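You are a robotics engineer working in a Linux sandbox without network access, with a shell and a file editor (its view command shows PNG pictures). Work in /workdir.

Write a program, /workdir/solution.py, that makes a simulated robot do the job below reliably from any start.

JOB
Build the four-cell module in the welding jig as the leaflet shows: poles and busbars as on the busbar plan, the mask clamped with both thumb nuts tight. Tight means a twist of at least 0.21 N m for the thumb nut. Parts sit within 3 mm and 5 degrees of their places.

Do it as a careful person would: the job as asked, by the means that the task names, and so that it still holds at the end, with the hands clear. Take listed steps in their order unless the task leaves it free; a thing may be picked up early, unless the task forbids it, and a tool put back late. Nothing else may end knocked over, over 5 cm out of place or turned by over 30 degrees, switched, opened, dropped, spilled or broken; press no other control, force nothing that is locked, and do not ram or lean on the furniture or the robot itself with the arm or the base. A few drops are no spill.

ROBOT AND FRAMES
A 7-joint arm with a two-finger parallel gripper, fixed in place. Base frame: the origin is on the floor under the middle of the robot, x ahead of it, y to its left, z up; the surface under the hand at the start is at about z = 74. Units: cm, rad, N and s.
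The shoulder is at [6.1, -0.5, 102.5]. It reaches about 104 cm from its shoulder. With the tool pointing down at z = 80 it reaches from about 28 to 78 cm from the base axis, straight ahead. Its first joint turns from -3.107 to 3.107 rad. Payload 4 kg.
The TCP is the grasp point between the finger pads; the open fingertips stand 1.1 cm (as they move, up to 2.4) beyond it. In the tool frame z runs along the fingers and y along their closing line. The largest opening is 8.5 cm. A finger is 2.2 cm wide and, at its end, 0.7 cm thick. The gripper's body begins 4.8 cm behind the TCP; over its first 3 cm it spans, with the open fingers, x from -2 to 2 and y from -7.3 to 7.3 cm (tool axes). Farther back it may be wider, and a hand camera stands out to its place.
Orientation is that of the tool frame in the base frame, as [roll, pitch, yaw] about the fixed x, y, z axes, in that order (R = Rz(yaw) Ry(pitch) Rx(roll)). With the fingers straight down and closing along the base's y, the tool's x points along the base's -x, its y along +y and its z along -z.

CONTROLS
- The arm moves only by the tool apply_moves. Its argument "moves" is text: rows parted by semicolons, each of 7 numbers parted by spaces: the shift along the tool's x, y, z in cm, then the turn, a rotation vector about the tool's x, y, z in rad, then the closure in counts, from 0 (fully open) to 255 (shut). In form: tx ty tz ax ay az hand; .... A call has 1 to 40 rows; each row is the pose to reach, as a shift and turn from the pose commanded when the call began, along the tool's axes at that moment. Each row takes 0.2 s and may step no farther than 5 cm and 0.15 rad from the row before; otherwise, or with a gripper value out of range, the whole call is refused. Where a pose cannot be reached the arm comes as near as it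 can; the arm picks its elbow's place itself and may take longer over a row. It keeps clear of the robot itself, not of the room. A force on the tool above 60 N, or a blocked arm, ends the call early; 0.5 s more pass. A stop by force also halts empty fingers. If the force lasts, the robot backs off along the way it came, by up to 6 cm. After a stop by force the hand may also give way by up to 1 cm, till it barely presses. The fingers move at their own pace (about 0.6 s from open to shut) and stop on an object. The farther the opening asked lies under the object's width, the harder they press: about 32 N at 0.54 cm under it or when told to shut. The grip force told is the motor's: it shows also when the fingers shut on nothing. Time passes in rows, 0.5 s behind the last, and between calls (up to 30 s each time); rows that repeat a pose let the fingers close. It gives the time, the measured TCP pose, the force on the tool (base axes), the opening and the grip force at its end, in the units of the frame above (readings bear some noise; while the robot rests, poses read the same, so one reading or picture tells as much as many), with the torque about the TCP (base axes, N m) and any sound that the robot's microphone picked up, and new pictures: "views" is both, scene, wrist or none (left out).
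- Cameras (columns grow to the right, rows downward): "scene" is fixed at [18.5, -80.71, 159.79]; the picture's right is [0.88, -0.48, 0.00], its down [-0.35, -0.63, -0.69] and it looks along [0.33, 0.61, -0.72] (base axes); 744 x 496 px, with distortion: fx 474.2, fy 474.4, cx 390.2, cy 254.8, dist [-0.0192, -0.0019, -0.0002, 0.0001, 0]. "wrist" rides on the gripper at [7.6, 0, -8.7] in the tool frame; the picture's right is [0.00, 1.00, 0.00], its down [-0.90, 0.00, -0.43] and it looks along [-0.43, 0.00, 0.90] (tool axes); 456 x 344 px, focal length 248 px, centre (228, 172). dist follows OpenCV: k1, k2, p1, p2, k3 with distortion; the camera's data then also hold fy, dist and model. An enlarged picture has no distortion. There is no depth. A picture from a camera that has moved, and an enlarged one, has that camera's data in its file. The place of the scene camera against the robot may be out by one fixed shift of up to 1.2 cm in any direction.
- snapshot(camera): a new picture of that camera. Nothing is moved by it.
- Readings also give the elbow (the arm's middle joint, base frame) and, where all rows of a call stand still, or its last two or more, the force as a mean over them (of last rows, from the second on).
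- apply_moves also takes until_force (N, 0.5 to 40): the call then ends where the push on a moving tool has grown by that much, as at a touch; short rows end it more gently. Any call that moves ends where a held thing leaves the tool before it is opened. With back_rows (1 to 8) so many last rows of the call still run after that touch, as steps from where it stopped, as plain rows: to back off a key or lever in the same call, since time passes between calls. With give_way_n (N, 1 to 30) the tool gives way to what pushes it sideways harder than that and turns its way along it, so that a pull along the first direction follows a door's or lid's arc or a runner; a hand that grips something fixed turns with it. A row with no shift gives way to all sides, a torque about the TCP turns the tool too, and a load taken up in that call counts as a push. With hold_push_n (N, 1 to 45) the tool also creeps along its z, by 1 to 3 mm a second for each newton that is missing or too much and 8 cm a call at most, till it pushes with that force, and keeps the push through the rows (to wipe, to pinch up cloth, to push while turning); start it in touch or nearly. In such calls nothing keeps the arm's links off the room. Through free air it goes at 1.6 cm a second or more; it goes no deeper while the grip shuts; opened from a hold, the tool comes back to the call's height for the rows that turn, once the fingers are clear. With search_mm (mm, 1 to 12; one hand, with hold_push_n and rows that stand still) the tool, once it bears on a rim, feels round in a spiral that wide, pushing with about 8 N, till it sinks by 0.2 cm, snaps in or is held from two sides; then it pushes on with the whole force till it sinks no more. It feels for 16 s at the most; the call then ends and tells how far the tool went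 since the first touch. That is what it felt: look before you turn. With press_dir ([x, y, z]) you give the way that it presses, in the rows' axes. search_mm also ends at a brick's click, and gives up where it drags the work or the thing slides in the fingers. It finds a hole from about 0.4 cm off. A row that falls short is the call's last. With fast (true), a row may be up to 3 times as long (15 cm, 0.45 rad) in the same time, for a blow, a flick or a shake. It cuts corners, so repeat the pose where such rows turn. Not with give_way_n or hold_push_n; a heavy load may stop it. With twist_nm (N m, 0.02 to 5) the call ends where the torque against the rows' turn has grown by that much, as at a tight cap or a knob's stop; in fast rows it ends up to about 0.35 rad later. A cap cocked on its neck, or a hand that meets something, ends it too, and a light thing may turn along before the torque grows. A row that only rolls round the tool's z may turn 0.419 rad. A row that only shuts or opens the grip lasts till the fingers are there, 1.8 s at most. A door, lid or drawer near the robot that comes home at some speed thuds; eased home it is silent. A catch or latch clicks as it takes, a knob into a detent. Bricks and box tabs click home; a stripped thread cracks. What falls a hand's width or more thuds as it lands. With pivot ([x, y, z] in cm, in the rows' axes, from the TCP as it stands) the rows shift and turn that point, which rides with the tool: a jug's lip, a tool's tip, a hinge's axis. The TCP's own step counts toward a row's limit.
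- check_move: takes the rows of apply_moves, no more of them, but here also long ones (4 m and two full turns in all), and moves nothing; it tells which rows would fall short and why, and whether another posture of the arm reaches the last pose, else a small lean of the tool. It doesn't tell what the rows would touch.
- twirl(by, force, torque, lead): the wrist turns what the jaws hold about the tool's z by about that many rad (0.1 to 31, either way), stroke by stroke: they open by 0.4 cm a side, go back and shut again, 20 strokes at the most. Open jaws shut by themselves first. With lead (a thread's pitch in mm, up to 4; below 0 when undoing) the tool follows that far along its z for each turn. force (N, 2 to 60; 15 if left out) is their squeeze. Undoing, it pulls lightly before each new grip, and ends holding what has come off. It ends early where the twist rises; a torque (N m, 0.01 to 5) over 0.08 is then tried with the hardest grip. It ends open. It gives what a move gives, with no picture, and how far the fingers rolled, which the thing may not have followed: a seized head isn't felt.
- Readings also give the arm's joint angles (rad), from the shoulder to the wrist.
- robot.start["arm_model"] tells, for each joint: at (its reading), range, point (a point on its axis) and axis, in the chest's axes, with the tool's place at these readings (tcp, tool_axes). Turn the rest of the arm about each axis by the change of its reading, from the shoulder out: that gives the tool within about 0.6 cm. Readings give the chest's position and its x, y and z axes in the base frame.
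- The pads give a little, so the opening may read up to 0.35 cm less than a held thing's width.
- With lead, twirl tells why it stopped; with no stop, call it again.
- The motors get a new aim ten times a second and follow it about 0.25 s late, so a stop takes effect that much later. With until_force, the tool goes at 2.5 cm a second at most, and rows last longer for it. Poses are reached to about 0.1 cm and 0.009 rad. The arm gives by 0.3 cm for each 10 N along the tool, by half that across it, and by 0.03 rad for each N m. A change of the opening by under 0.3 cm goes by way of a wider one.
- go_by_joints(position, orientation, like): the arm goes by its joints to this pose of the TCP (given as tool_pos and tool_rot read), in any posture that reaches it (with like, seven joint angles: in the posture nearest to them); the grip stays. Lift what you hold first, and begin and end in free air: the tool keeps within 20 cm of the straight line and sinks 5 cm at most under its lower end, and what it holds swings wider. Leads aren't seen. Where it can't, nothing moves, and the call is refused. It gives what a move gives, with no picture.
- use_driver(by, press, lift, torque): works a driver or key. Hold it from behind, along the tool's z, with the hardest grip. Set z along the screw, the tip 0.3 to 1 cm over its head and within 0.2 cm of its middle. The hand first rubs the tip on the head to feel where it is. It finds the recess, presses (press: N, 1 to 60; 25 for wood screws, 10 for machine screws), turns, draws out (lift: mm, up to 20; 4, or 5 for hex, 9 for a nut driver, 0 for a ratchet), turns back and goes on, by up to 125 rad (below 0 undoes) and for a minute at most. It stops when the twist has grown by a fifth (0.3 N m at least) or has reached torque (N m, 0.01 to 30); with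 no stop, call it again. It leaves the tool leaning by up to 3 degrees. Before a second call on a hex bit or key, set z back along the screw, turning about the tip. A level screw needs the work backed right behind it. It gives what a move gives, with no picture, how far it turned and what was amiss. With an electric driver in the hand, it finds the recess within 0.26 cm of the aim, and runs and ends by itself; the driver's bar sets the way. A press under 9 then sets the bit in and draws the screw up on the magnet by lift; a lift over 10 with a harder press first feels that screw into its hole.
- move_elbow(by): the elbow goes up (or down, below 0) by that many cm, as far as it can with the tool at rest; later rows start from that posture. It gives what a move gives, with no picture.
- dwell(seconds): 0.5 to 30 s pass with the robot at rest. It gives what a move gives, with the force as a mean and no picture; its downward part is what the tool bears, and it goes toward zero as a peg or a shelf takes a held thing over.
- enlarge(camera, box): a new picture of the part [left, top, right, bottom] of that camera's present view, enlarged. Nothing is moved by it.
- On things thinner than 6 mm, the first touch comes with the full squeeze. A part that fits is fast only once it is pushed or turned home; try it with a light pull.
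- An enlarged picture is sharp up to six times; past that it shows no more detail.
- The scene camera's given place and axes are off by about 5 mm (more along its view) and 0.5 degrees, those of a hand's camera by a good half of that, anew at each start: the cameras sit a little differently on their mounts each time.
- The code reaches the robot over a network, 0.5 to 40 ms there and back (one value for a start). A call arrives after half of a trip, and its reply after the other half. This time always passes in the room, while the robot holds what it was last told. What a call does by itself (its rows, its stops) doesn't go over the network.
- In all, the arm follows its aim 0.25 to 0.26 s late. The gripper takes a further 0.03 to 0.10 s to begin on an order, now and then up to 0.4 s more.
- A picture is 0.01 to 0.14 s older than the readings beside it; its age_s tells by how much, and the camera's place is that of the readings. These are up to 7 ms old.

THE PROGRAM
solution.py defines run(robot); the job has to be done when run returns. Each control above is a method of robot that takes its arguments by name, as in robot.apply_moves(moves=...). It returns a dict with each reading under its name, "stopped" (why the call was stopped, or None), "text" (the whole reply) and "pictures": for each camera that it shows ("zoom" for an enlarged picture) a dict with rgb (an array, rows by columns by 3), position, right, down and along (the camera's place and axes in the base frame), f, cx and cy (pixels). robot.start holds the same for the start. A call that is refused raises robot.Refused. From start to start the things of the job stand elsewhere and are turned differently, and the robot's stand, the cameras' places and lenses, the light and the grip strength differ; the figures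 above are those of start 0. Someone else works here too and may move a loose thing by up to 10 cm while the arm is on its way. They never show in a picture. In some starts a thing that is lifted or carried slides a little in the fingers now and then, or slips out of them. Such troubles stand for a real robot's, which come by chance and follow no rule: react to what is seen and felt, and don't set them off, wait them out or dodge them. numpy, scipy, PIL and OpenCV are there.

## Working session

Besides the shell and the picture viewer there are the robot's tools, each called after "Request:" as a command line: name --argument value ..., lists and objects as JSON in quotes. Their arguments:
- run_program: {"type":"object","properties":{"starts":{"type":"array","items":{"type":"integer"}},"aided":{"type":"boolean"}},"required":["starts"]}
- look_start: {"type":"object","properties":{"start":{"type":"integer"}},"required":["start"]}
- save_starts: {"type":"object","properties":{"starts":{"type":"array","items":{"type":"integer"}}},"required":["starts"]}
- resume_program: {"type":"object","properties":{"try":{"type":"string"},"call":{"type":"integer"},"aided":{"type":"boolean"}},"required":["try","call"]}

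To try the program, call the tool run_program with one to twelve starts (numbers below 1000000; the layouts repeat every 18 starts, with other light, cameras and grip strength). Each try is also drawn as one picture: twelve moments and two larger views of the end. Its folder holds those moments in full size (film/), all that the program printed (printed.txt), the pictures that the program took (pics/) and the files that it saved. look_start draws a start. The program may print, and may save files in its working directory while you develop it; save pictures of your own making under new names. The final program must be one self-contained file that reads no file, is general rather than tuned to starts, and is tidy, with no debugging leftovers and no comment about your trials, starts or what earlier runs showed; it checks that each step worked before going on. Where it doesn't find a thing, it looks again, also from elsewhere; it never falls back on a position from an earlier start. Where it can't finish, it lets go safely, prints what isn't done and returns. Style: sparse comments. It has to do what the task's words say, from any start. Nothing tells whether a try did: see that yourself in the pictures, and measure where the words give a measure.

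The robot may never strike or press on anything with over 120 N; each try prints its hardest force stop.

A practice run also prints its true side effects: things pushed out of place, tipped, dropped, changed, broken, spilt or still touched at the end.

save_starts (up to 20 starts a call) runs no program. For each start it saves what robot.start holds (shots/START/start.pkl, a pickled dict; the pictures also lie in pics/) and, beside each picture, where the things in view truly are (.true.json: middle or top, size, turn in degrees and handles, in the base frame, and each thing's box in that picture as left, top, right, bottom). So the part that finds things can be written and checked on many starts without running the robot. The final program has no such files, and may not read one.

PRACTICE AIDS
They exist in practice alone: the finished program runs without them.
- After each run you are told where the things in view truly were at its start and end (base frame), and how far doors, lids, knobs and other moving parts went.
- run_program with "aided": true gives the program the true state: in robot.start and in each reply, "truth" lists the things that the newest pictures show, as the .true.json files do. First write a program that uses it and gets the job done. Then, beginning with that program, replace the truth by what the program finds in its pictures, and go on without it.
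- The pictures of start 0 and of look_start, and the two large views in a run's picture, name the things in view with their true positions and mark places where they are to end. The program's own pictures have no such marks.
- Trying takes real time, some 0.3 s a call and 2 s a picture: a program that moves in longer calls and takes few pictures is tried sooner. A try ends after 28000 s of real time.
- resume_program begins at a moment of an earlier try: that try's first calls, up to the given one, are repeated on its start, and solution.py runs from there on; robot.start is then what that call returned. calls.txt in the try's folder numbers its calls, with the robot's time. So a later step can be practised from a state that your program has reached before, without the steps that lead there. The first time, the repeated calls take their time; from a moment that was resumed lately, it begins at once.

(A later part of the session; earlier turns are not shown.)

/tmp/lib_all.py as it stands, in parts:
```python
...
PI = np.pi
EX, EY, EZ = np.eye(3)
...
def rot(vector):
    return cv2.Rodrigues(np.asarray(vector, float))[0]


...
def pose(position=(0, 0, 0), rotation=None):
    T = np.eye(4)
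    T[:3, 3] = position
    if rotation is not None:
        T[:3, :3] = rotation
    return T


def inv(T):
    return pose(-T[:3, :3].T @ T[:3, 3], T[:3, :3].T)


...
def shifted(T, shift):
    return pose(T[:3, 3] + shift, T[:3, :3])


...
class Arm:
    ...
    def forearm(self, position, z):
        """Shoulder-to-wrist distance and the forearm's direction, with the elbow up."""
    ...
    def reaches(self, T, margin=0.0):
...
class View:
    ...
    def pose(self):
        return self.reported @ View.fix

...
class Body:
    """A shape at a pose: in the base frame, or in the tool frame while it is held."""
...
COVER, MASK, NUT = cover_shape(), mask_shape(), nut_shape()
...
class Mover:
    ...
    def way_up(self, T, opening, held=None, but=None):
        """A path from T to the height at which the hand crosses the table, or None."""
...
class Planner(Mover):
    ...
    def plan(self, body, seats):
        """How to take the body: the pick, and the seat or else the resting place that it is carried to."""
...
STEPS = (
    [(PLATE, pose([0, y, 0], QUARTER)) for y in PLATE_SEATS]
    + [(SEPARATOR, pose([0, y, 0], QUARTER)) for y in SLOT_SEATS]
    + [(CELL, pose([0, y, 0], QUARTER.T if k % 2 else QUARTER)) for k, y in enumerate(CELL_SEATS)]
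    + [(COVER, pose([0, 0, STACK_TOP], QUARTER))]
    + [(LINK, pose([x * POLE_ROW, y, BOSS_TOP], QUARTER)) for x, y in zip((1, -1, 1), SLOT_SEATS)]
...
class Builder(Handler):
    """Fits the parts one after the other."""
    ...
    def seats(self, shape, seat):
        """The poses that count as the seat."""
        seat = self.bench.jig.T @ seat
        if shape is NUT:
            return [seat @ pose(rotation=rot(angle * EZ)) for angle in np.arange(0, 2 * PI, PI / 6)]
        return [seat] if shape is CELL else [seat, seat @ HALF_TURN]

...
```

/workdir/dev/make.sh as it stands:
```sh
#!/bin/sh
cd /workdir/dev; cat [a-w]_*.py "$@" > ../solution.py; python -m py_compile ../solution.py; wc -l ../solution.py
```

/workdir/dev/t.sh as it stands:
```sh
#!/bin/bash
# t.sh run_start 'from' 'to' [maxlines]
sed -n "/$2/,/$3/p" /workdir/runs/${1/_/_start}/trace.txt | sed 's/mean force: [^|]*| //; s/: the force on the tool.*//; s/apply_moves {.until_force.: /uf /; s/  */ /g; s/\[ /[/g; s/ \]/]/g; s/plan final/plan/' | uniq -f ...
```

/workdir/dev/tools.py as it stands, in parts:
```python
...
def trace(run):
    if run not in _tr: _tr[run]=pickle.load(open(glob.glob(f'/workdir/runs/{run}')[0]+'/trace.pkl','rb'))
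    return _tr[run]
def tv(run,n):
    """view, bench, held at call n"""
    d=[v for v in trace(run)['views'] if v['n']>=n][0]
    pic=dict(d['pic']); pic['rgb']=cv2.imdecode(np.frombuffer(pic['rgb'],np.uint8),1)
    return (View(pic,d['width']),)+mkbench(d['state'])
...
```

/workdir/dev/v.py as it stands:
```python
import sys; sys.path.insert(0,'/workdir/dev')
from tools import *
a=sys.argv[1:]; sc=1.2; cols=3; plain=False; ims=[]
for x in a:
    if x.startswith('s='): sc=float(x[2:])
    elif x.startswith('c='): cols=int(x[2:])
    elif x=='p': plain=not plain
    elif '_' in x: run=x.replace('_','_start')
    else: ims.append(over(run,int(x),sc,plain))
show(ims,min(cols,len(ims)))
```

```bash
cd /workdir/dev; cat e_find.py
```

```text
# ---------------------------------------------------------------- finding things

TABLE_COLOUR = np.array([81.5, 118, 100])
GOOD_FIT = 0.42
HALF_TURN = pose(rotation=rot(PI * EZ))
UPRIGHT, ON_FACE, ON_EDGE, LEANING = (rot(v) for v in (0 * EZ, PI / 2 * EY, PI / 2 * EX, -PI / 3 * EY))
ROLLED = [UPRIGHT, rot(0.85 * EX), ON_EDGE, rot(PI * EX)]
ASKEW = [rot(angle * axis) for axis in (EX, EY) for angle in (0.3, 0.6, 0.95, 1.28)]
END_OVER_END = pose(STACK_TOP * EZ, rot(PI * EX))
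TWINS = {JIG: [HALF_TURN], PLATE: [END_OVER_END], CELL: [HALF_TURN, END_OVER_END, END_OVER_END @ HALF_TURN]}

# How to look for a shape: the colour at its middle, the ways it may rest, the heights above the table that it
# may rest at, and the steps of the search in place and in yaw.
Look = collections.namedtuple("Look", "colour rests levels step yaw_step")
LOOKS = {
    JIG: Look(None, [UPRIGHT], (0,), 2, 0.15),
    RACK: Look(METAL, [UPRIGHT], (0,), 2, 0.1),
    TRAY: Look(METAL, [UPRIGHT], (0,), 2, 0.1),
    LEAFLET: Look(None, [LEANING], (-3.6,), 1.6, 0.08),
    PLAN: Look(None, [LEANING], (-3.6,), 1.6, 0.1),
    CELL: Look(BLUE, [UPRIGHT, ON_FACE, ON_EDGE], (0, 1), 1, 0.26),
    PLATE: Look(BLACK, [UPRIGHT, ON_FACE, ON_EDGE], (0, 1), 1, 0.26),
    SEPARATOR: Look(CREAM, [UPRIGHT, ON_FACE], (0, 0.8), 1, 0.2),
    COVER: Look(ORANGE, [UPRIGHT], (0.4, 1.8), 1, 0.1),
    MASK: Look(METAL, [UPRIGHT], (0.6,), 1, 0.07),
    NUT: Look(BRASS, ROLLED, (0, 0.8), 0.7, 0.5),
    LINK: Look(EDGY, ROLLED, (0, 0.8, 1.8), 0.5, 0.26),
    RED_BAR: Look(COPPER, ROLLED, (0, 0.8, 1.8), 0.5, 0.26),
    BLACK_BAR: Look(COPPER, ROLLED, (0, 0.8, 1.8), 0.5, 0.26),
}


def balance(views):
    """Takes the green of the table as the reference for all colours."""
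    pixels = np.vstack([view.rgb[::4, ::4].reshape(-1, 3) for view in views]).astype(float)
    red, green, blue = pixels.T
    table = (green > 1.2 * red) & (green > 1.05 * blue) & (green > 40)
    if table.sum() < 500:
        raise Trouble("the table is not in sight")
    View.gain = TABLE_COLOUR / np.median(pixels[table], axis=0)


def ramp(value, zero, one):
    return np.clip((value - zero) / (one - zero), 0, 1)


def colour_maps(view):
    """For each colour how well each pixel matches it; the layer OPEN tells where the hand is not in the way."""
    if "colours" not in view.cache:
        rgb = (cv2.GaussianBlur(view.rgb, (0, 0), 0.5) * View.gain).astype(np.float32)
        light = rgb.max(2)
        warm, cool = (np.log((rgb[..., k] + 8) / (rgb[..., 1] + 8)) for k in (0, 2))
        grey = ramp(np.abs(warm), 0.16, 0.08)
        glare = ramp(view.rgb[..., 0].astype(np.float32), 205, 235)
        maps = [None] * (OPEN + 1)
        maps[GREEN] = ramp(warm, -0.15, -0.25) * ramp(cool, 0.06, -0.02)
        maps[BLUE] = ramp(cool, 0.08, 0.2) * ramp(warm, -0.15, -0.3)
        maps[RED] = ramp(warm, 0.22, 0.4) * ramp(cool / np.maximum(warm, 0.1), -0.6, -0.35)
        maps[BLACK] = ramp(light, 100, 55) * ramp(warm, -0.27, -0.16) * ramp(warm, 0.45, 0.25) * ramp(cool, 0.2, 0.1)
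        maps[CREAM] = grey * ramp(cool, -0.025, -0.055) * ramp(cool, -0.26, -0.18) * ramp(light, 40, 65)
        maps[ORANGE] = ramp(warm, 0.25, 0.4) * ramp(cool, -0.15, -0.3)
        maps[METAL] = grey * ramp(np.abs(cool), 0.12, 0.06) * ramp(light, 45, 80)
        maps[BRASS] = ramp(cool, -0.2, -0.36) * ramp(warm, -0.25, -0.1) * ramp(warm / np.minimum(cool, -0.1), -0.75, -0.5)
        maps[BRASS] = np.maximum(maps[BRASS], 0.5 * glare * ramp(warm, 0.2, 0.1))
        maps[COPPER] = np.maximum(ramp(warm, 0.08, 0.2) * ramp(cool, -0.03, -0.12), 0.8 * glare * ramp(cool, 0.08, 0.02))
        maps[WHITE] = grey * ramp(np.abs(cool + 0.03), 0.16, 0.1) * ramp(light, 90, 130)
        maps[HOLE] = ramp(light / cv2.dilate(light, np.ones((7, 7), np.uint8)), 0.85, 0.6)
        maps[DARK] = ramp(light, 150, 90) * ramp(np.abs(warm), 0.3, 0.2)
        maps[SHINY] = np.maximum(maps[METAL], 0.7 * maps[GREEN])
        steps = cv2.morphologyEx(view.smooth(), cv2.MORPH_GRADIENT, np.ones((7, 7), np.uint8))
        maps[EDGY] = ramp(steps.max(2), 10, 30)
        grid = np.stack(np.meshgrid(*(np.arange(2, n, 4.0) for n in view.size)), -1)
        far = view.eye + 30 * view.rays(grid.reshape(-1, 2))
        free = ~blocked(far, view.eye, hand_shape(view.opening), view.tool, 0.1).reshape(grid.shape[:2])
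        maps[OPEN] = cv2.resize(free.astype(np.float32), tuple(view.size), interpolation=cv2.INTER_NEAREST)
        view.cache["colours"] = np.round(255 * np.stack(maps)).astype(np.uint8).reshape(len(maps), -1)
    return view.cache["colours"]


def edge_maps(view, blur):
    """The picture's edges as doubled-angle vectors, spread by so many pixels."""
    if "edges" not in view.cache:
        dx, dy = (cv2.Sobel(view.smooth(), cv2.CV_32F, k, 1 - k, scale=1 / 8) for k in (1, 0))
        doubled = np.sum(dx * dx - dy * dy, 2) + 2j * np.sum(dx * dy, 2)
        strength = np.sqrt(np.abs(doubled)).astype(np.float32)
        angle = np.angle(doubled) / 2
        grid = np.stack(np.meshgrid(*(np.arange(n) for n in view.size)), -1)
        step = np.stack([np.cos(angle), np.sin(angle)], -1)
        crest = (strength >= sample(strength, grid + step)) & (strength > sample(strength, grid - step))
        view.cache["edges"] = (crest * ramp(strength, 1.5, 6) * np.exp(2j * angle)).astype(np.complex64)
    if blur not in view.cache:
        pair = view.cache["edges"].view(np.float32).reshape(view.size[1], view.size[0], 2)
        view.cache[blur] = (cv2.GaussianBlur(pair, (0, 0), blur) * (2.5 * blur)).view(np.complex64).ravel()
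    return view.cache[blur]


def look_up(view, local):
    """Flat pixel indices of points in the camera's frame, and how far each can be seen."""
    scale = np.float32(view.f) / np.maximum(local[..., 2], 1)
    u, v = (np.floor(local[..., k] * scale + np.float32(view.centre[k] + 0.5)).astype(np.int32) for k in (0, 1))
    inside = (u >= 0) & (u < view.size[0]) & (v >= 0) & (v < view.size[1]) & (local[..., 2] > 3)
    index = (v * view.size[0] + u) * inside
    return index, inside & (colour_maps(view)[OPEN][index] > 0)


def votes(points, views, colour, screens=()):
    """The share of views in which each point shows that colour."""
    total, count = 0, 0.5
    for view in views:
        index, seen = look_up(view, apply(inv(view.pose), points))
        for body in screens:
            seen[seen] = ~blocked(points[seen], view.eye, body.shape, body.T, 0.0)
        total, count = total + seen * (colour_maps(view)[colour][index] / 255), count + seen
    return total / count


def thinned(rows, count):
    return rows[np.random.default_rng(0).permutation(len(rows))[:count]].astype(np.float32)


def rate(shape, poses, views, spread, count=60):
    """How well the shape, at each of many poses, explains the colours and the edges in the views."""
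    spots = thinned(shape.spots, count)
    rows = thinned(shape.rows[(shape.rows[:, 13] >= 0.5) & (shape.rows[:, 14] == 0)], count)
    corners = rows[:, :3] - 0.3 * rows[:, 12:13] * (rows[:, 6:9] + rows[:, 9:12])
    colours = spots[:, 6].astype(int)
    sums = np.zeros((4, len(poses)))
    for view in views:
        local = (inv(view.pose) @ poses).astype(np.float32)
        middle = local[:, :3, :3] @ shape.middle + local[:, :3, 3]
        near = np.all(np.abs(middle[:, :2]) < middle[:, 2:] * view.size / 2 / view.f + shape.radius * 0.6, axis=1)
        if not near.any():
            continue
        R, t = local[near, :3, :3].transpose(0, 2, 1), local[near, None, :3, 3]
        eye = -np.einsum("nij,nj->ni", R, t[:, 0])
        distance = np.linalg.norm(middle[near], axis=1)[:, None].astype(np.float32)

        def facing(points, normals):
            return (eye @ normals.T - np.sum(points * normals, 1)) / distance

        index, seen = look_up(view, spots[:, :3] @ R + t)
        weight = seen * ramp(facing(spots[:, :3], spots[:, 3:6]), 0.05, 0.4)
        sums[0, near] += np.sum(weight * colour_maps(view)[colours, index], 1) / 255
        sums[1, near] += weight.sum(1)

        points, tangents = corners @ R + t, rows[:, 3:6] @ R
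        index, seen = look_up(view, points)
        a, b = facing(corners, rows[:, 6:9]), facing(corners, rows[:, 9:12])
        crease = (np.minimum(a, b) > 0) & (np.sum(rows[:, 6:9] * rows[:, 9:12], 1) < 0.9)
        weight = seen * (np.maximum(a, b) > 0.1) * np.where(crease, np.float32(0.3), np.float32(1))
        along = tangents[..., :2] * points[..., 2:] - points[..., :2] * tangents[..., 2:]
        along = along[..., 0] - 1j * along[..., 1]
        blur = float(np.clip(np.round(spread * view.f / np.median(distance)), 1, 9))
        match = -(edge_maps(view, blur)[index] * along ** 2).real / (np.abs(along) ** 2 + 1e-6)
        sums[2, near] += np.sum(weight * np.clip(match, 0, 1), 1)
        sums[3, near] += weight.sum(1)
    return sums[0] / (sums[1] + 0.1 * len(spots)), sums[2] / (sums[3] + 0.1 * len(rows))


def merit(shape, poses, views, spread, count=60):
    colour, edges = rate(shape, poses, views, spread, count)
    return colour * (0.15 + edges)


def placed(shape, middles, rotations):
    poses = np.tile(np.eye(4), (len(middles), 1, 1))
    poses[:, :3, :3] = rotations
    poses[:, :3, 3] = middles - poses[:, :3, :3] @ shape.middle
    return poses


def climb(shape, T, views, sizes, rounds=5):
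    """Improves a pose by trying random changes of shrinking size."""
    random = np.random.default_rng(1)
    for shrink in 0.68 ** np.arange(rounds):
        change = random.normal(size=(90, 6)) * sizes * shrink
        change[0] = 0
        poses = placed(shape, apply(T, shape.middle) + change[:, :3],
                       Rotation.from_rotvec(change[:, 3:]).as_matrix() @ T[:3, :3])
        scores = merit(shape, poses, views, 0.6 * sizes[0] * shrink ** 0.5, 110)
        best = np.argsort(-scores)[:6]
        T = placed(shape, apply(T, shape.middle) + change[best, :3].mean(0, keepdims=True),
                   rot(change[best, 3:].mean(0)) @ T[:3, :3])[0]
    return T, scores[best].mean()


def colour_share(body, views, scene):
    """How much of what should be seen of the body shows its colours."""
    spots = body.shape.spots
    total, count = 0.0, 0.5 + 0.02 * len(spots)
    for view in views:
        T = body.seen_from(view)
        points, normals = apply(T, spots[:, :3]), spots[:, 3:6] @ T[:3, :3].T
        weight = ramp(np.sum(unit(view.eye - points) * normals, 1), 0.05, 0.4)
        weight *= in_sight(points, view, [other for other in scene if other is not body])
        index = look_up(view, apply(inv(view.pose), points))[0]
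        total += weight @ colour_maps(view)[spots[:, 6].astype(int), index] / 255
        count += weight.sum()
    return total / count


def settle(body, views, scene, reaches=(0.5, 0.25, 0.12), slack=FREE):
    """Fits the body's edges, level if that does as well; its score then also reflects its colours."""
    shape = body.shape
    fit([body], views, scene, reaches, slack)
    twins = [body] + [Body(shape, body.T @ twin) for twin in TWINS.get(shape, ()) if (body.T @ twin)[2, 2] > -0.9]
    if len(twins) > 1:
        best = max(twins, key=lambda twin: colour_share(twin, views, [other for other in scene if other is not body]))
        if best is not body:
            body.T = best.T
            fit([body], views, scene, reaches[1:], slack)
    if shape is NUT:
        for centre in (0.84, 1.14):
            twin = Body(NUT, body.T @ pose(2 * centre * EZ, rot(PI * EX)))
            fit([twin], views, [other for other in scene if other is not body], reaches, FREE)
            if twin.score > body.score + 0.04:
                body.T, body.score = twin.T, twin.score
                break
    k = np.argmax(np.abs(body.T[2, :3]))
    tilt = aligning(body.T[:3, k] * np.sign(body.T[2, k]), EZ)
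    if np.linalg.norm(tilt) < min(0.9 / shape.radius, 0.4) and (shape, k) != (SEPARATOR, 2):
        level = Body(shape, turned(body.T, tilt, body.middle))
        tops = [other.T[2, 3] + rise for other in scene if other.shape in (TABLE, JIG, RACK, TRAY)
                for rise in ((0, 1) if other.shape is TRAY else (0,))]
        drop = min([top - lowest(shape, level.T) for top in tops] + [1], key=abs)
        borne = abs(drop) < 0.45 and shape in STOCK
        level.T[2, 3] += drop * (abs(drop) < 0.45)
        fit([level], views, [other for other in scene if other is not body], reaches[1:], RESTING if borne else LEVEL)
        if level.score > body.score - (0.07 if borne else 0.04):
            body.T, body.score = level.T, level.score
    share = colour_share(body, views, scene)
    if shape in (RED_BAR, BLACK_BAR):
        rival = Body(BLACK_BAR if shape is RED_BAR else RED_BAR, body.T)
        fits = share > colour_share(rival, views, [other for other in scene if other is not body])
        share = max(share, 0.35) * fits
    body.score *= share ** 0.5


def slid_poses(shape, T, view, square):
    """The likeliest poses, in the tool frame, of a part that may have slid or swung between the pads."""
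    pads = (tip_reach(view.opening) - 1) * EZ
    rolls = (0,) if square else np.arange(-3, 4) * 0.08
    swung = [turned(turned(T, roll * EX, pads), pitch * EY, pads) for pitch in np.arange(-12, 13) * 0.06 for roll in rolls]
    shifts = np.array(list(itertools.product(np.arange(-5, 6) * 0.3, [0], np.arange(-3, 12) * 0.3)))
    poses = np.repeat(swung, len(shifts), 0)
    poses[:, :3, 3] += np.tile(shifts, (len(swung), 1))
    poses = poses[np.argsort(-merit(shape, view.tool @ poses, [view], 0.2, 120))[:200]]
    best = []
    for P in poses:
        if len(best) < 4 and all(np.dot(gap(P, other), (1, 4)) > 0.7 for other in best):
            best.append(P)
    return best


def levelled(T, height=None):
    """The nearest upright pose."""
    position = T[:3, 3] if height is None else [T[0, 3], T[1, 3], height]
    return pose(position, rot(aligning(T[:3, 2], EZ)) @ T[:3, :3])


def skyline(places, ground, bodies):
    """How high above the table the bodies stand at each place."""
    heights = np.zeros(len(places))
    for body in bodies:
        blocks, up = body.shape.blocks, body.T[2, :3] + 1e-9
        start = apply(inv(body.T), np.column_stack([places, np.full(len(places), ground)]))[:, None] - blocks[:, :3]
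        a, b = (-blocks[:, 3:6] - start) / up, (blocks[:, 3:6] - start) / up
        enter, leave = np.minimum(a, b).max(2), np.maximum(a, b).min(2)
        heights = np.maximum(heights, np.max(leave * (enter < leave), axis=1))
    return heights


def seed_poses(shape, views, places, ground, obstacles, tumbled):
    """Likely poses of the shape, the likeliest first. One that has tumbled may lean, or lie on top of things."""
    look = LOOKS[shape]
    parts = [body for body in obstacles if body.shape in STOCK]
    ways = list(itertools.product(look.rests, look.levels))
    if tumbled:
        tops = skyline(places, ground, obstacles)
        ways = list(itertools.product(ASKEW + [rot(2.7 * EY)] * (shape in BUSBARS), (0.4,)))
        ways += itertools.product(look.rests + ASKEW[::2], [np.where(tops > 1.1, tops, -10)])
    seeds = []
    for rest, level in ways:
        span = 0.7 if rest is LEANING else PI / 2 if rest is UPRIGHT else PI
        yaws = Rotation.from_rotvec(np.arange(-span, span - 0.01, look.yaw_step)[:, None] * EZ).as_matrix()
        height = ground + level + np.abs(rest[2]) @ (shape.high - shape.low) / 2
        middles = np.column_stack([places, np.broadcast_to(height, len(places))])
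        middles = middles[middles[:, 2] > ground - 3]
        dots = placed(DOT, middles, UPRIGHT)
        middles = middles[(clearance(DOT, dots, obstacles, 0) > -0.5) & (clearance(DOT, dots, parts, 1) > 0.2)]
        if look.colour is not None:
            around = [0.9 * heading(k * PI / 4) - 0.3 * EZ for k in range(8)] if look.colour == COPPER else [0]
            vote = np.max([votes(middles + step, views, look.colour, parts) for step in around], axis=0)
            keep = np.argsort(-vote)[:4000 if look.colour in (METAL, EDGY) else 700]
            middles = middles[keep[vote[keep] > (0.1 if look.colour == BLUE else 0.3)]]
        seeds.append(placed(shape, np.repeat(middles, len(yaws), 0), np.tile(yaws @ rest, (len(middles), 1, 1))))
    seeds = np.concatenate(seeds)
    for count, keep in ((20, 10000), (70, 2500)):
        scores = np.concatenate([merit(shape, part, views, 0.6 * look.step, count)
                                 for part in np.array_split(seeds, len(seeds) // 5000 + 1)])
        seeds = seeds[np.argsort(-scores)[:keep]]
    return seeds[clearance(shape, seeds, obstacles, 0) > -0.5 - 0.5 * look.step]


def overlaps(body, others):
    thickness = np.min(body.shape.high - body.shape.low)
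    return any(clearance(body.shape, body.T, [other])[0] < -min(0.5, thickness / 3 if other.shape is body.shape else 1)
               for other in others)


def seek(shape, count, views, places, ground, scene, good=GOOD_FIT, tumbled=False, doubts=()):
    """Up to so many bodies of this shape, with their middles near some of the places (x, y).

    Where a part was looked for in vain before (`doubts`), it takes a clearer fit.
    """
    step, yaw_step = LOOKS[shape].step, LOOKS[shape].yaw_step
    obstacles = [body for body in scene if body.shape is not TABLE]
    seeds = seed_poses(shape, views, places, ground, obstacles, tumbled)
    tilt = 0.02 if step > 1 else 0.1 if tumbled else 0.07
    sizes = np.r_[0.6 * step, 0.6 * step, 0.3, tilt, tilt, 0.5 * yaw_step]
    found, tried = [], []
    while len(found) < count:
        climbed = []
        while len(seeds) and len(climbed) < 10:
            climbed.append(climb(shape, seeds[0], views, sizes))
            middles = seeds[:, :3, :3] @ shape.middle + seeds[:, :3, 3]
            alike = np.abs(np.einsum("nij,ij->nj", seeds[:, :3, :3], seeds[0, :3, :3]))[:, 2 * (shape is NUT):].min(1) > 0.85
            seeds = seeds[(np.linalg.norm(middles - middles[0], axis=1) > 2.2 * step) | ~alike]
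        for T, _ in sorted(climbed, key=lambda pair: -pair[1])[:5]:
            tried.append(Body(shape, T))
            settle(tried[-1], views, scene + found, (0.6 * step, 0.3 * step, 0.12))
            if any(doubt.shape is shape and np.linalg.norm(doubt.middle - tried[-1].middle) < 1.5 for doubt in doubts):
                tried[-1].score -= 0.12
        tried = [body for body in tried if body.score > good and not overlaps(body, obstacles + found)]
        if not tried:
            return found and found + seek(shape, count - len(found), views, places, ground, scene + found, good,
                                          tumbled, doubts)
        found.append(max(tried, key=lambda body: body.score))
        tried.remove(found[-1])
        seeds = seeds[clearance(shape, seeds, found[-1:], 0) > -0.1]
    return found
```

```bash
cd /workdir/dev; echo ==36; W=200 ./t.sh 018_36 'STEP 17' 'insert' 50 | grep -v -E "SHORT|apply_moves"; echo ==42;  W=200 ./t.sh 018_42 'STEP 5' '#524' 190 | grep -v -E "hold|SHORT|insert|hover|lowered|uf |left at|inspect"
```

```text
==36
 978.7 #474 STEP 17 thumb nut
 978.7 #474 take thumb nut[43.28 -55.85 74.01] r[-0. 0. 69.9] 
 978.7 #474 plan True open 4.9/2.7 run 2.6 lean 0.00/0.00 spin 0.11 merit 2.08 to [60.97 -16.7 88.65] r[-0. 0. -180.]
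 987.8 #477 confirm thumb nut True [43.35 -55.95 74.01] r[0. -0. 88.3] 0.62
 987.8 #477 plan True open 4.9/2.7 run 2.6 lean 0.00/0.00 spin -0.10 merit 2.08 to [60.97 -16.7 88.65] r[-0. 0. -150.]
 995.3 #481 confirm thumb nut False [43.35 -55.95 74.01] r[0. -0. 88.3] 0.62
 995.3 #481 TROUBLE take the thumb nut is no longer where it was
 995.3 #481 recover 
 995.3 #481 look_again 
1016.4 #494 confirm thumb nut False [43.35 -55.95 74.01] r[0. -0. 88.3] 0.62
1016.4 #494 seek thumb nut 1 1164 ['[49.31 -63.86 74.01] r[0. 0. 70.1] 0.66'] cpu 3
1016.4 #494 STEP 17 thumb nut
1016.4 #494 take thumb nut[49.31 -63.86 74.01] r[0. 0. 70.1] 
1016.4 #494 plan False open 4.9/2.7 run 2.8 lean 0.20/0.20 spin -0.48 merit 2.23 to [46.5 -15.5 74.01] r[0. 0. 67.5]
1029.8 #497 confirm thumb nut True [49.34 -63.88 74.01] r[0. -0. 69.8] 0.79
1029.8 #497 plan False open 4.9/2.7 run 2.8 lean 0.20/0.20 spin -0.49 merit 2.23 to [46.5 -15.5 74.01] r[0. 0. 67.5]
1037.1 #501 confirm thumb nut True [49.37 -63.9 74.01] r[0. -0. 57.] 0.78
1037.1 #501 confirm thumb nut True [49.37 -63.9 74.01] r[0. -0. 42.3] 0.81
1046.7 #504 set_down 
1049.2 #505 TROUBLE set_down the arm was stopped: out of reach
1049.2 #505 recover 
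1049.2 #505 put_aside
1049.2 #505 set_down 
1051.6 #506 TROUBLE set_down the arm was stopped: out of reach
1051.6 #506 recover 
1051.6 #506 put_aside
1051.6 #506 set_down 
1053.7 #507 TROUBLE set_down the arm was stopped: out of reach
1053.7 #507 recover 
1053.7 #507 put_aside
1053.7 #507 set_down 
1055.5 #508 TROUBLE set_down the arm was stopped: out of reach
1055.5 #508 recover 
1055.5 #508 put_aside
1055.5 #508 set_down 
1057.1 #509 TROUBLE set_down the arm was stopped: out of reach
1057.1 #509 recover 
1057.1 #509 put_aside
1057.1 #509 set_down 
1063.0 #512 hold [-0.17 0. 2.78] pitch 11.6 0.80 jig [-14.48 -9.44 2.87] up [-0.02 -0.49] yaw 67.6 w 2.62 F [0.5 0.1 -0.5]
==42
 461.4 #207 STEP 5 cell
 461.4 #207 plan True open 7.6/5.4 run 5.6 lean 0.00/0.00 spin 0.12 merit 2.64 to [55.94 -1.37 75.19] r[0.1 -0. 90.]
 461.4 #207 take cell[43.05 -4.51 73.98] r[0. 0. -179.8] 
 461.4 #207 plan True open 7.6/5.4 run 5.6 lean 0.00/0.00 spin 0.12 merit 2.64 to [55.94 -1.37 75.19] r[0.1 -0. 90.]
 464.9 #210 confirm cell True [42.86 -4.52 73.98] r[0. 0. 179.3] 0.61
 464.9 #210 plan True open 7.6/5.4 run 5.6 lean 0.00/0.00 spin 0.11 merit 2.64 to [55.94 -1.37 75.19] r[0.1 -0. 90.]
 471.6 #214 confirm cell True [42.98 -4.54 73.98] r[0. 0. -179.5] 0.65
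 471.6 #214 confirm cell True [42.97 -4.53 73.98] r[0. 0. -179.3] 0.60
 505.5 #234 STEP 6 cell
 505.5 #234 plan True open 7.6/5.4 run 5.6 lean 0.02/0.00 spin 1.10 merit 2.54 to [55.94 -4.45 75.18] r[0. 0.1 -90.]
 505.5 #234 take cell[36.95 27.43 73.88] r[1.4 -0.1 101.7] 
 505.5 #234 plan True open 7.6/5.4 run 5.6 lean 0.02/0.00 spin 1.10 merit 2.54 to [55.94 -4.45 75.18] r[0. 0.1 -90.]
 513.2 #237 confirm cell True [36.86 27.18 73.85] r[0.7 1.2 101.8] 0.45
 513.2 #237 confirm cell True [46.94 37.24 75.33] r[-94.6 -48.6 -94.6] 0.58
 513.2 #237 confirm cell True [37.69 32.42 73.98] r[0. -0. -95.1] 0.62
 513.2 #237 plan True open 7.6/5.4 run 5.6 lean 0.02/0.00 spin 1.07 merit 2.54 to [55.94 -4.45 75.18] r[0. 0.1 -90.]
 518.4 #241 confirm cell True [37.1 27.18 73.98] r[-0. -0. 101.4] 0.62
 518.4 #241 confirm cell True [37.09 27.29 73.98] r[-0. 0. 102.] 0.52
 530.4 #245 apply_moves {} [51.31 11.02 102.51] F [0.3 -2.3 -0.2] w 0.0 joints allow a turn about the tool's z of: [2.793, -4.363] | heard: thud | stopped in row 23: the held thing left the tool; the 
 530.4 #245 recover 
 530.4 #245 look_again 
 549.8 #258 seek cell 1 611 [] cpu 3
 549.8 #258 seek cell 1 2378 [] cpu 3
 549.8 #258 seek cell 1 611 tumbled ['[48.01 16.12 76.93] r[0.6 0. 17.7] 0.56'] cpu 4
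 549.8 #258 STEP 6 cell
 549.8 #258 plan True open 7.6/5.4 run 5.6 lean 0.01/0.00 spin -0.04 merit 2.74 to [55.94 -4.45 75.18] r[0. 0.1 -90.]
 549.8 #258 take cell[48.01 16.12 76.93] r[0.6 0. 17.7] 
 549.8 #258 plan True open 7.6/5.4 run 5.6 lean 0.01/0.00 spin -0.04 merit 2.74 to [55.94 -4.45 75.18] r[0. 0.1 -90.]
 564.0 #261 confirm cell True [48.01 16.06 76.88] r[-0. 0. 18.4] 0.55
 564.0 #261 plan True open 7.6/5.4 run 5.6 lean 0.00/0.00 spin -0.05 merit 2.74 to [55.94 -4.45 75.18] r[0. 0.1 -90.]
 568.8 #265 confirm cell True [48.01 16.03 76.87] r[-0. 0. 18.3] 0.63
 568.8 #265 confirm cell True [47.99 16.04 76.81] r[-0. 0. 18.4] 0.65
 604.1 #288 STEP 7 cell
 604.1 #288 plan True open 7.6/5.4 run 5.6 lean 0.00/0.00 spin -2.46 merit 2.40 to [55.94 -7.53 75.18] r[0.1 -0. 90.]
 604.1 #288 take cell[37.69 32.42 73.98] r[0. -0. -95.1] 
 604.1 #288 plan True open 7.6/5.4 run 5.6 lean 0.00/0.00 spin -2.46 merit 2.40 to [55.94 -7.53 75.18] r[0.1 -0. 90.]
 609.2 #291 confirm cell True [37.64 32.45 73.98] r[0. 0. -95.5] 0.65
 609.2 #291 confirm cell True [47.05 37.17 75.33] r[-94.6 -48.5 -94.6] 0.76
 609.2 #291 plan True open 7.6/5.4 run 5.6 lean 0.00/0.00 spin -2.47 merit 2.40 to [55.94 -7.53 75.18] r[0.1 -0. 90.]
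 614.1 #295 confirm cell True [37.69 32.48 73.98] r[0. 0. -95.6] 0.76
 614.1 #295 confirm cell True [37.68 32.47 73.98] r[0. 0. -95.6] 0.70
 649.0 #315 STEP 8 cell
 649.0 #315 take cell[47.05 37.17 75.33] r[-94.6 -48.5 -94.6] 
 649.0 #315 plan False open 7.6/5.4 run 3.8 lean 0.00/0.00 spin 0.19 merit 2.57 to [46.8 50.04 75.33] r[52.4 -78.5 52.4]
 655.9 #318 confirm cell True [47. 37.26 75.35] r[-95.4 -48.5 -95.4] 0.69
 655.9 #318 plan False open 7.6/5.4 run 3.8 lean 0.01/0.00 spin 0.16 merit 2.57 to [46.8 50.04 75.33] r[52.4 -78.5 52.4]
 661.6 #322 confirm cell True [46.9 37.34 75.33] r[-95.9 -47.3 -95.9] 0.61
 661.6 #322 confirm cell True [47.01 37.18 75.27] r[-95.9 -49.6 -95.3] 0.65
 668.1 #325 set_down 
 669.9 #326 apply_moves {} [50.28 41.74 92.73] F [1.2 -0.4 3.3] w 0.0 joints allow a turn about the tool's z of: [3.491, -3.316] | stopped in row 7: the held thing left the tool; the commanded pose is
 669.9 #326 TROUBLE set_down the cell slipped out of the fingers
 669.9 #326 recover 
 669.9 #326 look_again 
 690.3 #339 seek cell 1 619 ['[47.08 37.12 75.33] r[-94.4 -48.8 -94.4] 0.62'] cpu 4
 690.3 #339 find_parts cpu 4
 690.3 #339 STEP 8 cell
 690.3 #339 take cell[47.08 37.12 75.33] r[-94.4 -48.8 -94.4] 
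 690.3 #339 plan False open 7.6/5.4 run 3.8 lean 0.00/0.00 spin 0.19 merit 2.89 to [46.8 50.04 75.33] r[52.4 -78.5 52.4]
 701.6 #342 confirm cell True [47. 37.15 75.44] r[-95.4 -49.5 -94.1] 0.61
 701.6 #342 plan False open 7.6/5.4 run 3.8 lean 0.02/0.00 spin 0.18 merit 2.89 to [46.8 50.04 75.33] r[52.4 -78.5 52.4]
 707.5 #346 confirm cell True [46.99 37.31 75.33] r[-95. -48.1 -95.] 0.52
 707.5 #346 confirm cell True [47.05 37.12 75.21] r[-95.1 -49.3 -94.3] 0.58
 713.5 #349 set_down 
 729.2 #356 take cell[46.88 50.01 75.33] r[52.1 -78.4 52.3] 
 729.2 #356 plan False open 7.6/5.4 run 5.7 lean 0.78/0.79 spin -0.15 merit 2.13 to [41.5 44.5 73.98] r[-0. -0. -157.5]
 735.9 #359 confirm cell True [46.58 49.85 75.33] r[53. -78.2 53.] 0.63
 735.9 #359 plan False open 7.6/5.4 run 5.7 lean 0.79/0.79 spin -0.15 merit 2.12 to [41.5 44.5 73.98] r[-0. -0. -157.5]
 741.7 #363 confirm cell False [46.58 49.85 75.33] r[53. -78.2 53.] 0.63
 741.7 #363 TROUBLE take the cell is no longer where it was
 741.7 #363 recover 
 741.7 #363 look_again 
 762.5 #376 confirm cell False [46.58 49.85 75.33] r[53. -78.2 53.] 0.63
 762.5 #376 seek cell 1 618 ['[56.23 49.28 75.33] r[49.5 -79.8 49.5] 0.56'] cpu 3
 762.5 #376 STEP 8 cell
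 762.5 #376 take cell[56.23 49.28 75.33] r[49.5 -79.8 49.5] 
 762.5 #376 plan False open 7.6/5.4 run 5.7 lean 0.79/0.79 spin 2.71 merit 1.98 to [44.5 44.5 73.98] r[-0. -0. -112.5]
 773.8 #379 confirm cell True [56.26 49.3 75.33] r[49.4 -79.8 49.4] 0.78
 773.8 #379 plan False open 7.6/5.4 run 5.7 lean 0.79/0.79 spin 2.71 merit 1.98 to [44.5 44.5 73.98] r[-0. -0. -112.5]
 780.0 #383 confirm cell True [56.25 49.33 75.33] r[49.6 -79.7 49.6] 0.66
 780.0 #383 confirm cell True [56.27 49.31 75.33] r[49.4 -79.8 49.4] 0.79
 787.1 #386 set_down 
 804.1 #394 take cell[44.49 44.54 73.99] r[0.5 0.3 -112.4] 
 804.1 #394 plan True open 7.6/5.4 run 5.6 lean 0.01/0.00 spin 0.32 merit 2.66 to [55.95 -10.61 75.18] r[0. 0.1 -90.]
 811.8 #397 confirm cell True [44.39 44.3 73.98] r[-0. -0. -112.] 0.67
 811.8 #397 plan True open 7.6/5.4 run 5.6 lean 0.00/0.00 spin 0.33 merit 2.66 to [55.95 -10.61 75.18] r[0. 0.1 -90.]
 816.6 #401 confirm cell True [44.41 44.3 73.98] r[-0. -0. -112.3] 0.72
 816.6 #401 confirm cell True [44.4 44.3 73.98] r[-0. -0. -112.1] 0.74
 850.2 #421 STEP 9 cover
 850.2 #421 take cover[54.4 -36.44 75.78] r[0. 0. -90.1] 
 850.2 #421 plan True open 6.9/5.4 run 3.8 lean 0.20/0.20 spin -0.80 merit 2.18 to [55.96 -6.01 86.18] r[0.1 -0. 90.]
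 850.2 #421 plan cpu 5
 862.8 #424 confirm cover True [54.5 -36.48 75.78] r[-0. -0. -90.] 0.86
 862.8 #424 plan True open 6.9/5.4 run 3.8 lean 0.20/0.20 spin -0.80 merit 2.18 to [55.96 -6.01 86.18] r[0.1 -0. 90.]
 870.8 #428 confirm cover True [54.51 -36.48 75.68] r[-0.2 -0.2 -90.1] 0.86
 870.8 #428 confirm cover True [54.5 -36.47 75.68] r[-0.1 -0.4 -90.] 0.88
 898.6 #447 STEP 10 link busbar
 898.6 #447 plan True open 4.0/1.8 run 2.2 lean 0.00/0.00 spin -0.86 merit 1.80 to [57.55 -2.93 86.58] r[0. 0.1 -90.]
 898.6 #447 take link busbar[48.48 -36.5 75.78] r[-0. 0. -90.] 
 898.6 #447 plan True open 4.0/1.8 run 2.2 lean 0.00/0.00 spin -0.86 merit 1.80 to [57.55 -2.93 86.58] r[0. 0.1 -90.]
 906.1 #450 confirm link busbar True [48.48 -36.52 75.78] r[-0. -0. -90.1] 0.78
 906.1 #450 plan True open 4.0/1.8 run 2.2 lean 0.00/0.00 spin -0.86 merit 1.80 to [57.55 -2.93 86.58] r[0. 0.1 -90.]
 911.0 #454 confirm link busbar True [48.49 -36.52 75.78] r[-0. -0. -90.] 0.85
 911.0 #454 confirm link busbar True [48.49 -36.52 75.78] r[-0. -0. -90.] 0.84
 928.8 #467 give way False
 940.7 #480 STEP 11 link busbar
 940.7 #480 plan True open 4.0/1.8 run 2.2 lean 0.00/0.00 spin -0.79 merit 1.81 to [54.36 -6.01 86.58] r[0.1 -0. 90.]
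 940.7 #480 take link busbar[48.71 -43.63 75.78] r[0. -0. 89.3] 
 940.7 #480 plan True open 4.0/1.8 run 2.2 lean 0.00/0.00 spin -0.79 merit 1.81 to [54.36 -6.01 86.58] r[0.1 -0. 90.]
 945.8 #483 confirm link busbar True [48.74 -43.67 75.78] r[-0. 0. 89.3] 0.79
 945.8 #483 plan True open 4.0/1.8 run 2.2 lean 0.00/0.00 spin -0.79 merit 1.81 to [54.36 -6.01 86.58] r[0.1 -0. 90.]
 950.5 #487 confirm link busbar True [48.74 -43.67 75.78] r[-0. 0. 89.4] 0.81
 950.5 #487 confirm link busbar True [48.74 -43.67 75.78] r[-0. 0. 89.4] 0.83
 973.5 #505 STEP 12 link busbar
 973.5 #505 take link busbar[46.53 -28.72 75.68] r[64.9 -75.8 -75.8] 
 973.5 #505 plan False open 6.9/4.7 run 2.4 lean 0.59/0.98 spin -0.30 merit 1.58 to [41.5 -15.5 73.98] r[0. 0. 22.5]
 980.5 #508 confirm link busbar True [46.45 -28.66 75.68] r[64.9 -75.7 -75.7] 0.74
 980.5 #508 plan False open 6.9/4.7 run 2.4 lean 0.59/0.98 spin -0.30 merit 1.58 to [41.5 -15.5 73.98] r[0. 0. 22.5]
 986.7 #512 confirm link busbar True [46.28 -28.65 75.68] r[64.6 -76.1 -76.1] 0.69
```

```bash
cd /workdir/dev; cat plan_all.py resume.py; python - <<'E'
from tools import *
t=trace('018_start36')
print(sorted(t['states'])[-30:])
v,B,h=tv('018_start36',501)
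class R: pass
def mk(run,n):
    t=trace(run); r=R(); am=t['start']['arm_model']
    r.start={'arm_model':am,'chest position':[0,0,102.48],'tool_pos':[45,0,110],'tool_rot':[PI,0,PI],'width':8.5,'joint angles':am['at']}
    m=Builder(r); m.bench=tv(run,n)[1]; return m
m=mk('018_start36',501); a=m.arm
print(a.upper,a.fore,a.hand,a.shoulder)
for p,r in (([49.62,-62.62,83.68],[100.7,-137.5,10.5]),([49.83,-61.36,89.28],[100.8,-137.5,11.1]),([49.83,-60.49,92.47],[100.7,-137.6,11.6])):
    T=pose(p,rot(np.radians(r))); print(a.forearm(T[:3,3],T[:3,2]),a.reaches(T),T[:3,2])
T=pose([49.5,-63.5,79.3],rot(np.radians([100.7,-137.5,10.5]))); print(a.forearm(T[:3,3],T[:3,2])[0]); 
nut=[b for b in m.bench.loose if b.shape is NUT][0]
pick=m.plan(nut,m.seats(*STEPS[-1]))[0]; T=nut.T@pick.grip.T; print(T[:3,3],T[:3,2],a.forearm(T[:3,3],T[:3,2])[0])
hb=Body(NUT,inv(pick.grip.T))
for up in (0,2.6):
    w=m.way_up(shifted(T,up*EZ),2.7,hb,nut); print(w and [(P[:3,3],a.forearm(P[:3,3],P[:3,2])[0]) for P in w])
E
```

```text
import sys,time; sys.path.insert(0,'/workdir/dev')
from tools import *
class R: pass
for k in map(int,sys.argv[1:]):
    r=R(); r.start=pickle.load(open(f'/workdir/shots/{k}/start.pkl','rb'))
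    m=Builder(r); B=m.bench=world(k); B.tray.T[2,3]=B.rack.T[2,3]=B.ground+.8
    for sh,p in zip((LINK,LINK,LINK,RED_BAR,BLACK_BAR),PEDESTALS): B.loose.append(Body(sh,B.tray.T@pose([*p,1],QUARTER)))
    for sh,seat in STEPS:
        seats=m.seats(sh,seat); t=time.time(); b=m.choose(sh,seats); line=''
        try:
            for i in range(5):
                p,g,f=m.plan(b,seats); T=b.T@p.grip.T
                if not f or p.merit<1.2 or line: line+=' | %s %s open %.1f/%.1f lean %.2f/%.2f skew %.2f merit %.2f'%(b.middle.round(0),f,p.opening,p.grip.width,lean(T),lean(g@p.grip.T),np.arccos(np.abs(p.grip.T[:3,1]).max()),p.merit)
                b.T=g
                if f: break
        except Trouble as e: line+=' FAIL %s %s'%(b.middle,e); b.T=seats[0]
        B.loose.remove(b); B.mounted.append(b)
        if line: print(k,sh.name,line,'%.1fs'%(time.time()-t),flush=True)
"""resume.py RUN_K CALL 'code using m' : dev build that goes on from a moment of an earlier try"""
import sys,pickle,base64,zlib,subprocess,numpy as np
run,call,code=sys.argv[1].replace('_','_start'),int(sys.argv[2]),sys.argv[3]
t=pickle.load(open(f'/workdir/runs/{run}/trace.pkl','rb'))
S={v['n']:v['state'] for v in t['views']}; S.update(t['states'])
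n=max(k for k in S if k<=call); print('state of call',n)
st=t.get('start') or pickle.load(open('/workdir/shots/%d/start.pkl'%(int(run.split('start')[1])%18),'rb'))
start=dict(arm_model=st['arm_model'],f=st['f'] if 'f' in st else st['pictures']['wrist']['f'])
blob=base64.b64encode(zlib.compress(pickle.dumps((S[n],start,call)))).decode()
open('/tmp/x_res.py','w').write('''
import base64 as _b64, zlib as _zl
_S,_START,_CALL=_pickle.loads(_zl.decompress(_b64.b64decode("%s")))
_ALL={s.name:s for s in (TABLE,JIG,RACK,TRAY,LEAFLET,PLAN,CELL,PLATE,SEPARATOR,COVER,MASK,NUT,LINK,RED_BAR,BLACK_BAR)}
def _mk(t):
    b=Body(_ALL[t[0]],t[1].copy(),t[2]); b.score=t[3]; b.width=t[4]; b.reading=t[4]; b.anchor=b.T.copy(); return b
def _run(robot):
    robot.start={**robot.start,"arm_model":_START["arm_model"],"pictures":{"wrist":dict(rgb=np.zeros((344,456,3),np.uint8),f=_START["f"])}}
    _st["n"]=_CALL
    m=Builder(robot); B=m.bench; View.fix,View.gain=_S["fix"],_S["gain"]; B.border=_S["border"]
    B.fixtures,B.loose,B.mounted=([_mk(t) for t in _S[k]] for k in ("fixtures","loose","mounted"))
    B.table,B.jig,B.tray,B.rack=B.fixtures[:4]
    m.held=_S["held"] and _mk(_S["held"]); m.arm.grip=_S["grip"]
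    m.take_stock=lambda: None
    exec(%r,{**globals(),"m":m,"B":B,"arm":m.arm})
'''%(blob,code))
subprocess.run(['./make.sh','x_dev.py','/tmp/x_res.py'])
[392, 397, 401, 411, 414, 419, 423, 433, 436, 443, 447, 457, 460, 465, 468, 471, 474, 494, 504, 516, 526, 529, 534, 537, 540, 543, 549, 555, 560, 562]
42.07916586625738 31.443881757823725 30.950003231017604 [  5.96   0.   102.48]
(np.float64(73.52011932347236), array([ 0.619, -0.772,  0.146])) False [-0.057 -0.193 -0.979]
(np.float64(73.56364374539827), array([ 0.618, -0.751,  0.232])) False [-0.052 -0.198 -0.979]
(np.float64(73.5522280407063), array([ 0.617, -0.738,  0.276])) False [-0.048 -0.202 -0.978]
73.573722737267
[ 49.125 -63.629  76.813] [ 0.125 -0.15  -0.981] 71.03772475382016
[(array([ 49.125, -63.629,  76.813]), np.float64(71.03772475382016)), (array([ 49.125, -63.629,  88.813]), np.float64(72.82078022389531)), (array([ 46.879, -60.319,  95.813]), np.float64(70.95387718030777))]
[(array([ 49.125, -63.629,  79.413]), np.float64(71.25654359621956)), (array([ 49.125, -63.629,  86.413]), np.float64(72.30853679596477)), (array([ 46.879, -60.319,  95.813]), np.float64(70.95387718030777))]
```

```bash
cd /workdir/dev; W=200 ./t.sh 018_42 '#512' '#524' 30 | cut -c1-200; echo == 37; W=200 ./t.sh 018_37 'STEP 2' 'STEP 5' 70 | grep -v -E "hold|insert|hover|lowered|uf |left at|inspect|plan"; echo == 51; W=200 ./t.sh 018_51 'STEP 2' '#200' 40 | grep -v -E "hold|insert|hover|lowered|uf |left at|inspect"; python v.py s=1 c=3 018_51 150 152 155 >/dev/null
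```

```text
 986.7 #512 confirm link busbar True [46.28 -28.65 75.68] r[64.6 -76.1 -76.1] 0.69
 986.7 #512 confirm link busbar True [46.66 -28.69 75.47] r[64.3 -74.2 -76.3] 0.77
 992.3 #515 set_down 
1000.8 #518 hold [-0.28 -0. 2.3] pitch 61.2 0.81 jig [-14.61 -9.31 2.77] up [1.78 -4.3] yaw 22.4 w 4.66 F [-0.3 -0.5 -0.2]
1005.3 #520 uf 3} [40.77 -13.76 76.04] F [0.2 0.2 0.6] w 4.66 stopped in row 8
1008.5 #522 left at [-14.46 -9.49 -0.5] r[0.1 -0. 22.5]
1008.5 #522 take link busbar[41.49 -15.5 73.98] r[0.1 0. 22.6] 
1008.5 #522 plan True open 4.0/1.8 run 2.2 lean 0.00/0.00 spin 0.81 merit 1.51 to [57.56 -9.09 86.58] r[0.1 -0. 90.]
1016.6 #523 apply_moves {} [41.02 -14.14 94.92] F [0.3 -0.8 -0.6] w 6.29 out of reach, approached as far as the arm can: row 36 (row 36: joint 1, 5 at its end (1 is at the shoulder); short by 0.3 cm a
1016.6 #523 SHORT 40 [41.4 -15.2 94.8] r[169.6 52. -0.1] got [41.02 -14.14 94.92] r[140.3 93.9 -5.6] [-3.06, -0.237, -2.674, 1.974, -3.063, -0.836, -1.644] elbow: [16.14, 2.41, 143.28] | out of reach,
1016.6 #523 TROUBLE take the arm was stopped: out of reach
1016.6 #523 recover 
1016.6 #523 STEP 12 link busbar
1016.6 #523 take link busbar[41.49 -15.5 73.98] r[0.1 0. 22.6] 
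1016.6 #523 plan True open 4.0/1.8 run 2.2 lean 0.00/0.00 spin 0.81 merit 1.61 to [57.56 -9.09 86.58] r[0.1 -0. 90.]
1017.9 #524 apply_moves {} [40.92 -14.07 95.49] F [-0.2 0.6 0.7] w 6.29 out of reach, approached as far as the arm can: row 3 (row 3: joint 1, 5 at its end (1 is at the shoulder); short by 0.5 cm and 
== 37
 236.9 #97 STEP 2 separator
 236.9 #97 take separator[64.53 10.37 74.39] r[0.2 1.4 -92.4] 
 243.2 #100 confirm separator False [64.53 10.37 74.39] r[0.2 1.4 -92.4] 0.59
 243.2 #100 TROUBLE take the separator is no longer where it was
 243.2 #100 recover 
 243.2 #100 look_again 
 263.3 #113 confirm cell True [56.22 8.95 74.8] r[0. 0. 163.4] 0.58
 263.3 #113 confirm separator True [64.5 10.2 74.73] r[1.1 1.1 -89.5] 0.60
 263.3 #113 confirm separator True [64.48 14.03 74.78] r[1.4 -1.4 90.] 0.67
 263.3 #113 confirm separator True [64.54 17.78 74.8] r[0.8 -1.5 89.7] 0.63
 263.3 #113 STEP 2 separator
 263.3 #113 take separator[64.5 10.2 74.73] r[1.1 1.1 -89.5] 
 276.4 #116 confirm separator True [64.5 10.18 74.73] r[1.3 1.1 -89.7] 0.70
 282.1 #120 confirm separator True [64.51 10.23 74.74] r[1.4 1.1 -89.9] 0.81
 282.1 #120 confirm separator True [64.64 10.22 74.78] r[2.1 0.6 -89.7] 0.77
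 306.3 #136 STEP 3 separator
 306.3 #136 take separator[64.48 14.03 74.78] r[1.4 -1.4 90.] 
 312.0 #139 confirm separator False [64.48 14.03 74.78] r[1.4 -1.4 90.] 0.67
 312.0 #139 TROUBLE take the separator is no longer where it was
 312.0 #139 recover 
 312.0 #139 look_again 
 332.8 #152 confirm cell True [56.19 8.96 74.8] r[-0. 0. 163.3] 0.60
 332.8 #152 confirm separator True [64.47 14.01 74.81] r[1.3 -1.2 90.1] 0.66
 332.8 #152 confirm separator True [64.51 17.78 74.8] r[1. -1.3 90.3] 0.65
 332.8 #152 STEP 3 separator
 332.8 #152 take separator[64.47 14.01 74.81] r[1.3 -1.2 90.1] 
 345.5 #155 confirm separator True [64.53 14.02 74.8] r[1.3 -1.3 90.4] 0.72
 353.4 #159 confirm separator True [64.64 14. 74.81] r[0.8 -1.6 90.3] 0.73
 353.4 #159 confirm separator True [64.64 14. 74.81] r[0.6 -1.8 90.4] 0.78
 378.0 #175 STEP 4 separator
 378.0 #175 take separator[64.51 17.78 74.8] r[1. -1.3 90.3] 
 383.4 #178 confirm separator False [64.51 17.78 74.8] r[1. -1.3 90.3] 0.65
 383.4 #178 TROUBLE take the separator is no longer where it was
 383.4 #178 recover 
 383.4 #178 look_again 
 403.2 #191 confirm cell True [56.13 8.84 74.78] r[0.6 0.9 163.3] 0.60
 403.2 #191 confirm separator True [64.46 17.82 74.82] r[1.4 -1.2 90.3] 0.63
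 403.2 #191 STEP 4 separator
 403.2 #191 take separator[64.46 17.82 74.82] r[1.4 -1.2 90.3] 
 412.4 #194 confirm separator True [64.53 17.82 74.81] r[1.4 -1.2 90.4] 0.71
 418.4 #198 confirm separator True [64.61 17.82 74.82] r[1.1 -1.4 90.1] 0.67
== 51
 236.9 #100 STEP 2 separator
 236.9 #100 plan True open 2.5/0.3 run 3.4 lean 0.03/0.00 spin -0.21 merit 2.48 to [55.96 -7.86 75.17] r[-0. 0.1 -90.]
 236.9 #100 take separator[59.48 10.5 74.48] r[0.6 1.5 -93.1] 
 236.9 #100 plan True open 2.5/0.3 run 3.4 lean 0.03/0.00 spin -0.21 merit 2.48 to [55.96 -7.86 75.17] r[-0. 0.1 -90.]
 243.4 #103 confirm separator True [59.35 10.36 74.5] r[1.5 1.9 -89.8] 0.66
 243.4 #103 confirm cell True [51.93 28.15 74.74] r[0.8 1. -28.9] 0.72
 243.4 #103 plan True open 2.5/0.3 run 3.4 lean 0.04/0.00 spin -0.13 merit 2.49 to [55.96 -7.86 75.17] r[-0. 0.1 -90.]
 249.9 #107 confirm separator True [59.3 10.27 74.49] r[1.3 1.4 -89.6] 0.78
 249.9 #107 confirm separator True [59.29 10.27 74.49] r[1.2 1.4 -89.6] 0.75
 275.5 #123 STEP 3 separator
 275.5 #123 plan True open 2.5/0.3 run 3.4 lean 0.05/0.00 spin -0.28 merit 2.47 to [55.97 -10.94 75.17] r[-0. 0.1 -90.]
 275.5 #123 take separator[59.56 18.03 74.92] r[2.8 1.4 -90.9] 
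 275.5 #123 plan True open 2.5/0.3 run 3.4 lean 0.05/0.00 spin -0.28 merit 2.47 to [55.97 -10.94 75.17] r[-0. 0.1 -90.]
 283.7 #126 confirm separator True [59.64 18.05 74.92] r[2.6 1.5 -89.2] 0.65
 283.7 #126 confirm cell True [70.24 5.31 73.97] r[0. 0. -32.2] 0.72
 283.7 #126 confirm cell True [51.66 36.31 73.97] r[0. -0. 40.1] 0.48
 283.7 #126 confirm cell True [51.94 28.03 74.77] r[0. 0. -28.8] 0.69
 283.7 #126 plan True open 2.5/0.3 run 3.4 lean 0.05/0.00 spin -0.25 merit 2.47 to [55.97 -10.94 75.17] r[-0. 0.1 -90.]
 292.4 #130 confirm separator True [59.84 17.84 74.92] r[2.3 0.2 -89.9] 0.73
 292.4 #130 confirm separator True [59.43 17.87 74.9] r[0.2 2.5 -89.8] 0.72
 316.5 #148 give way False
```

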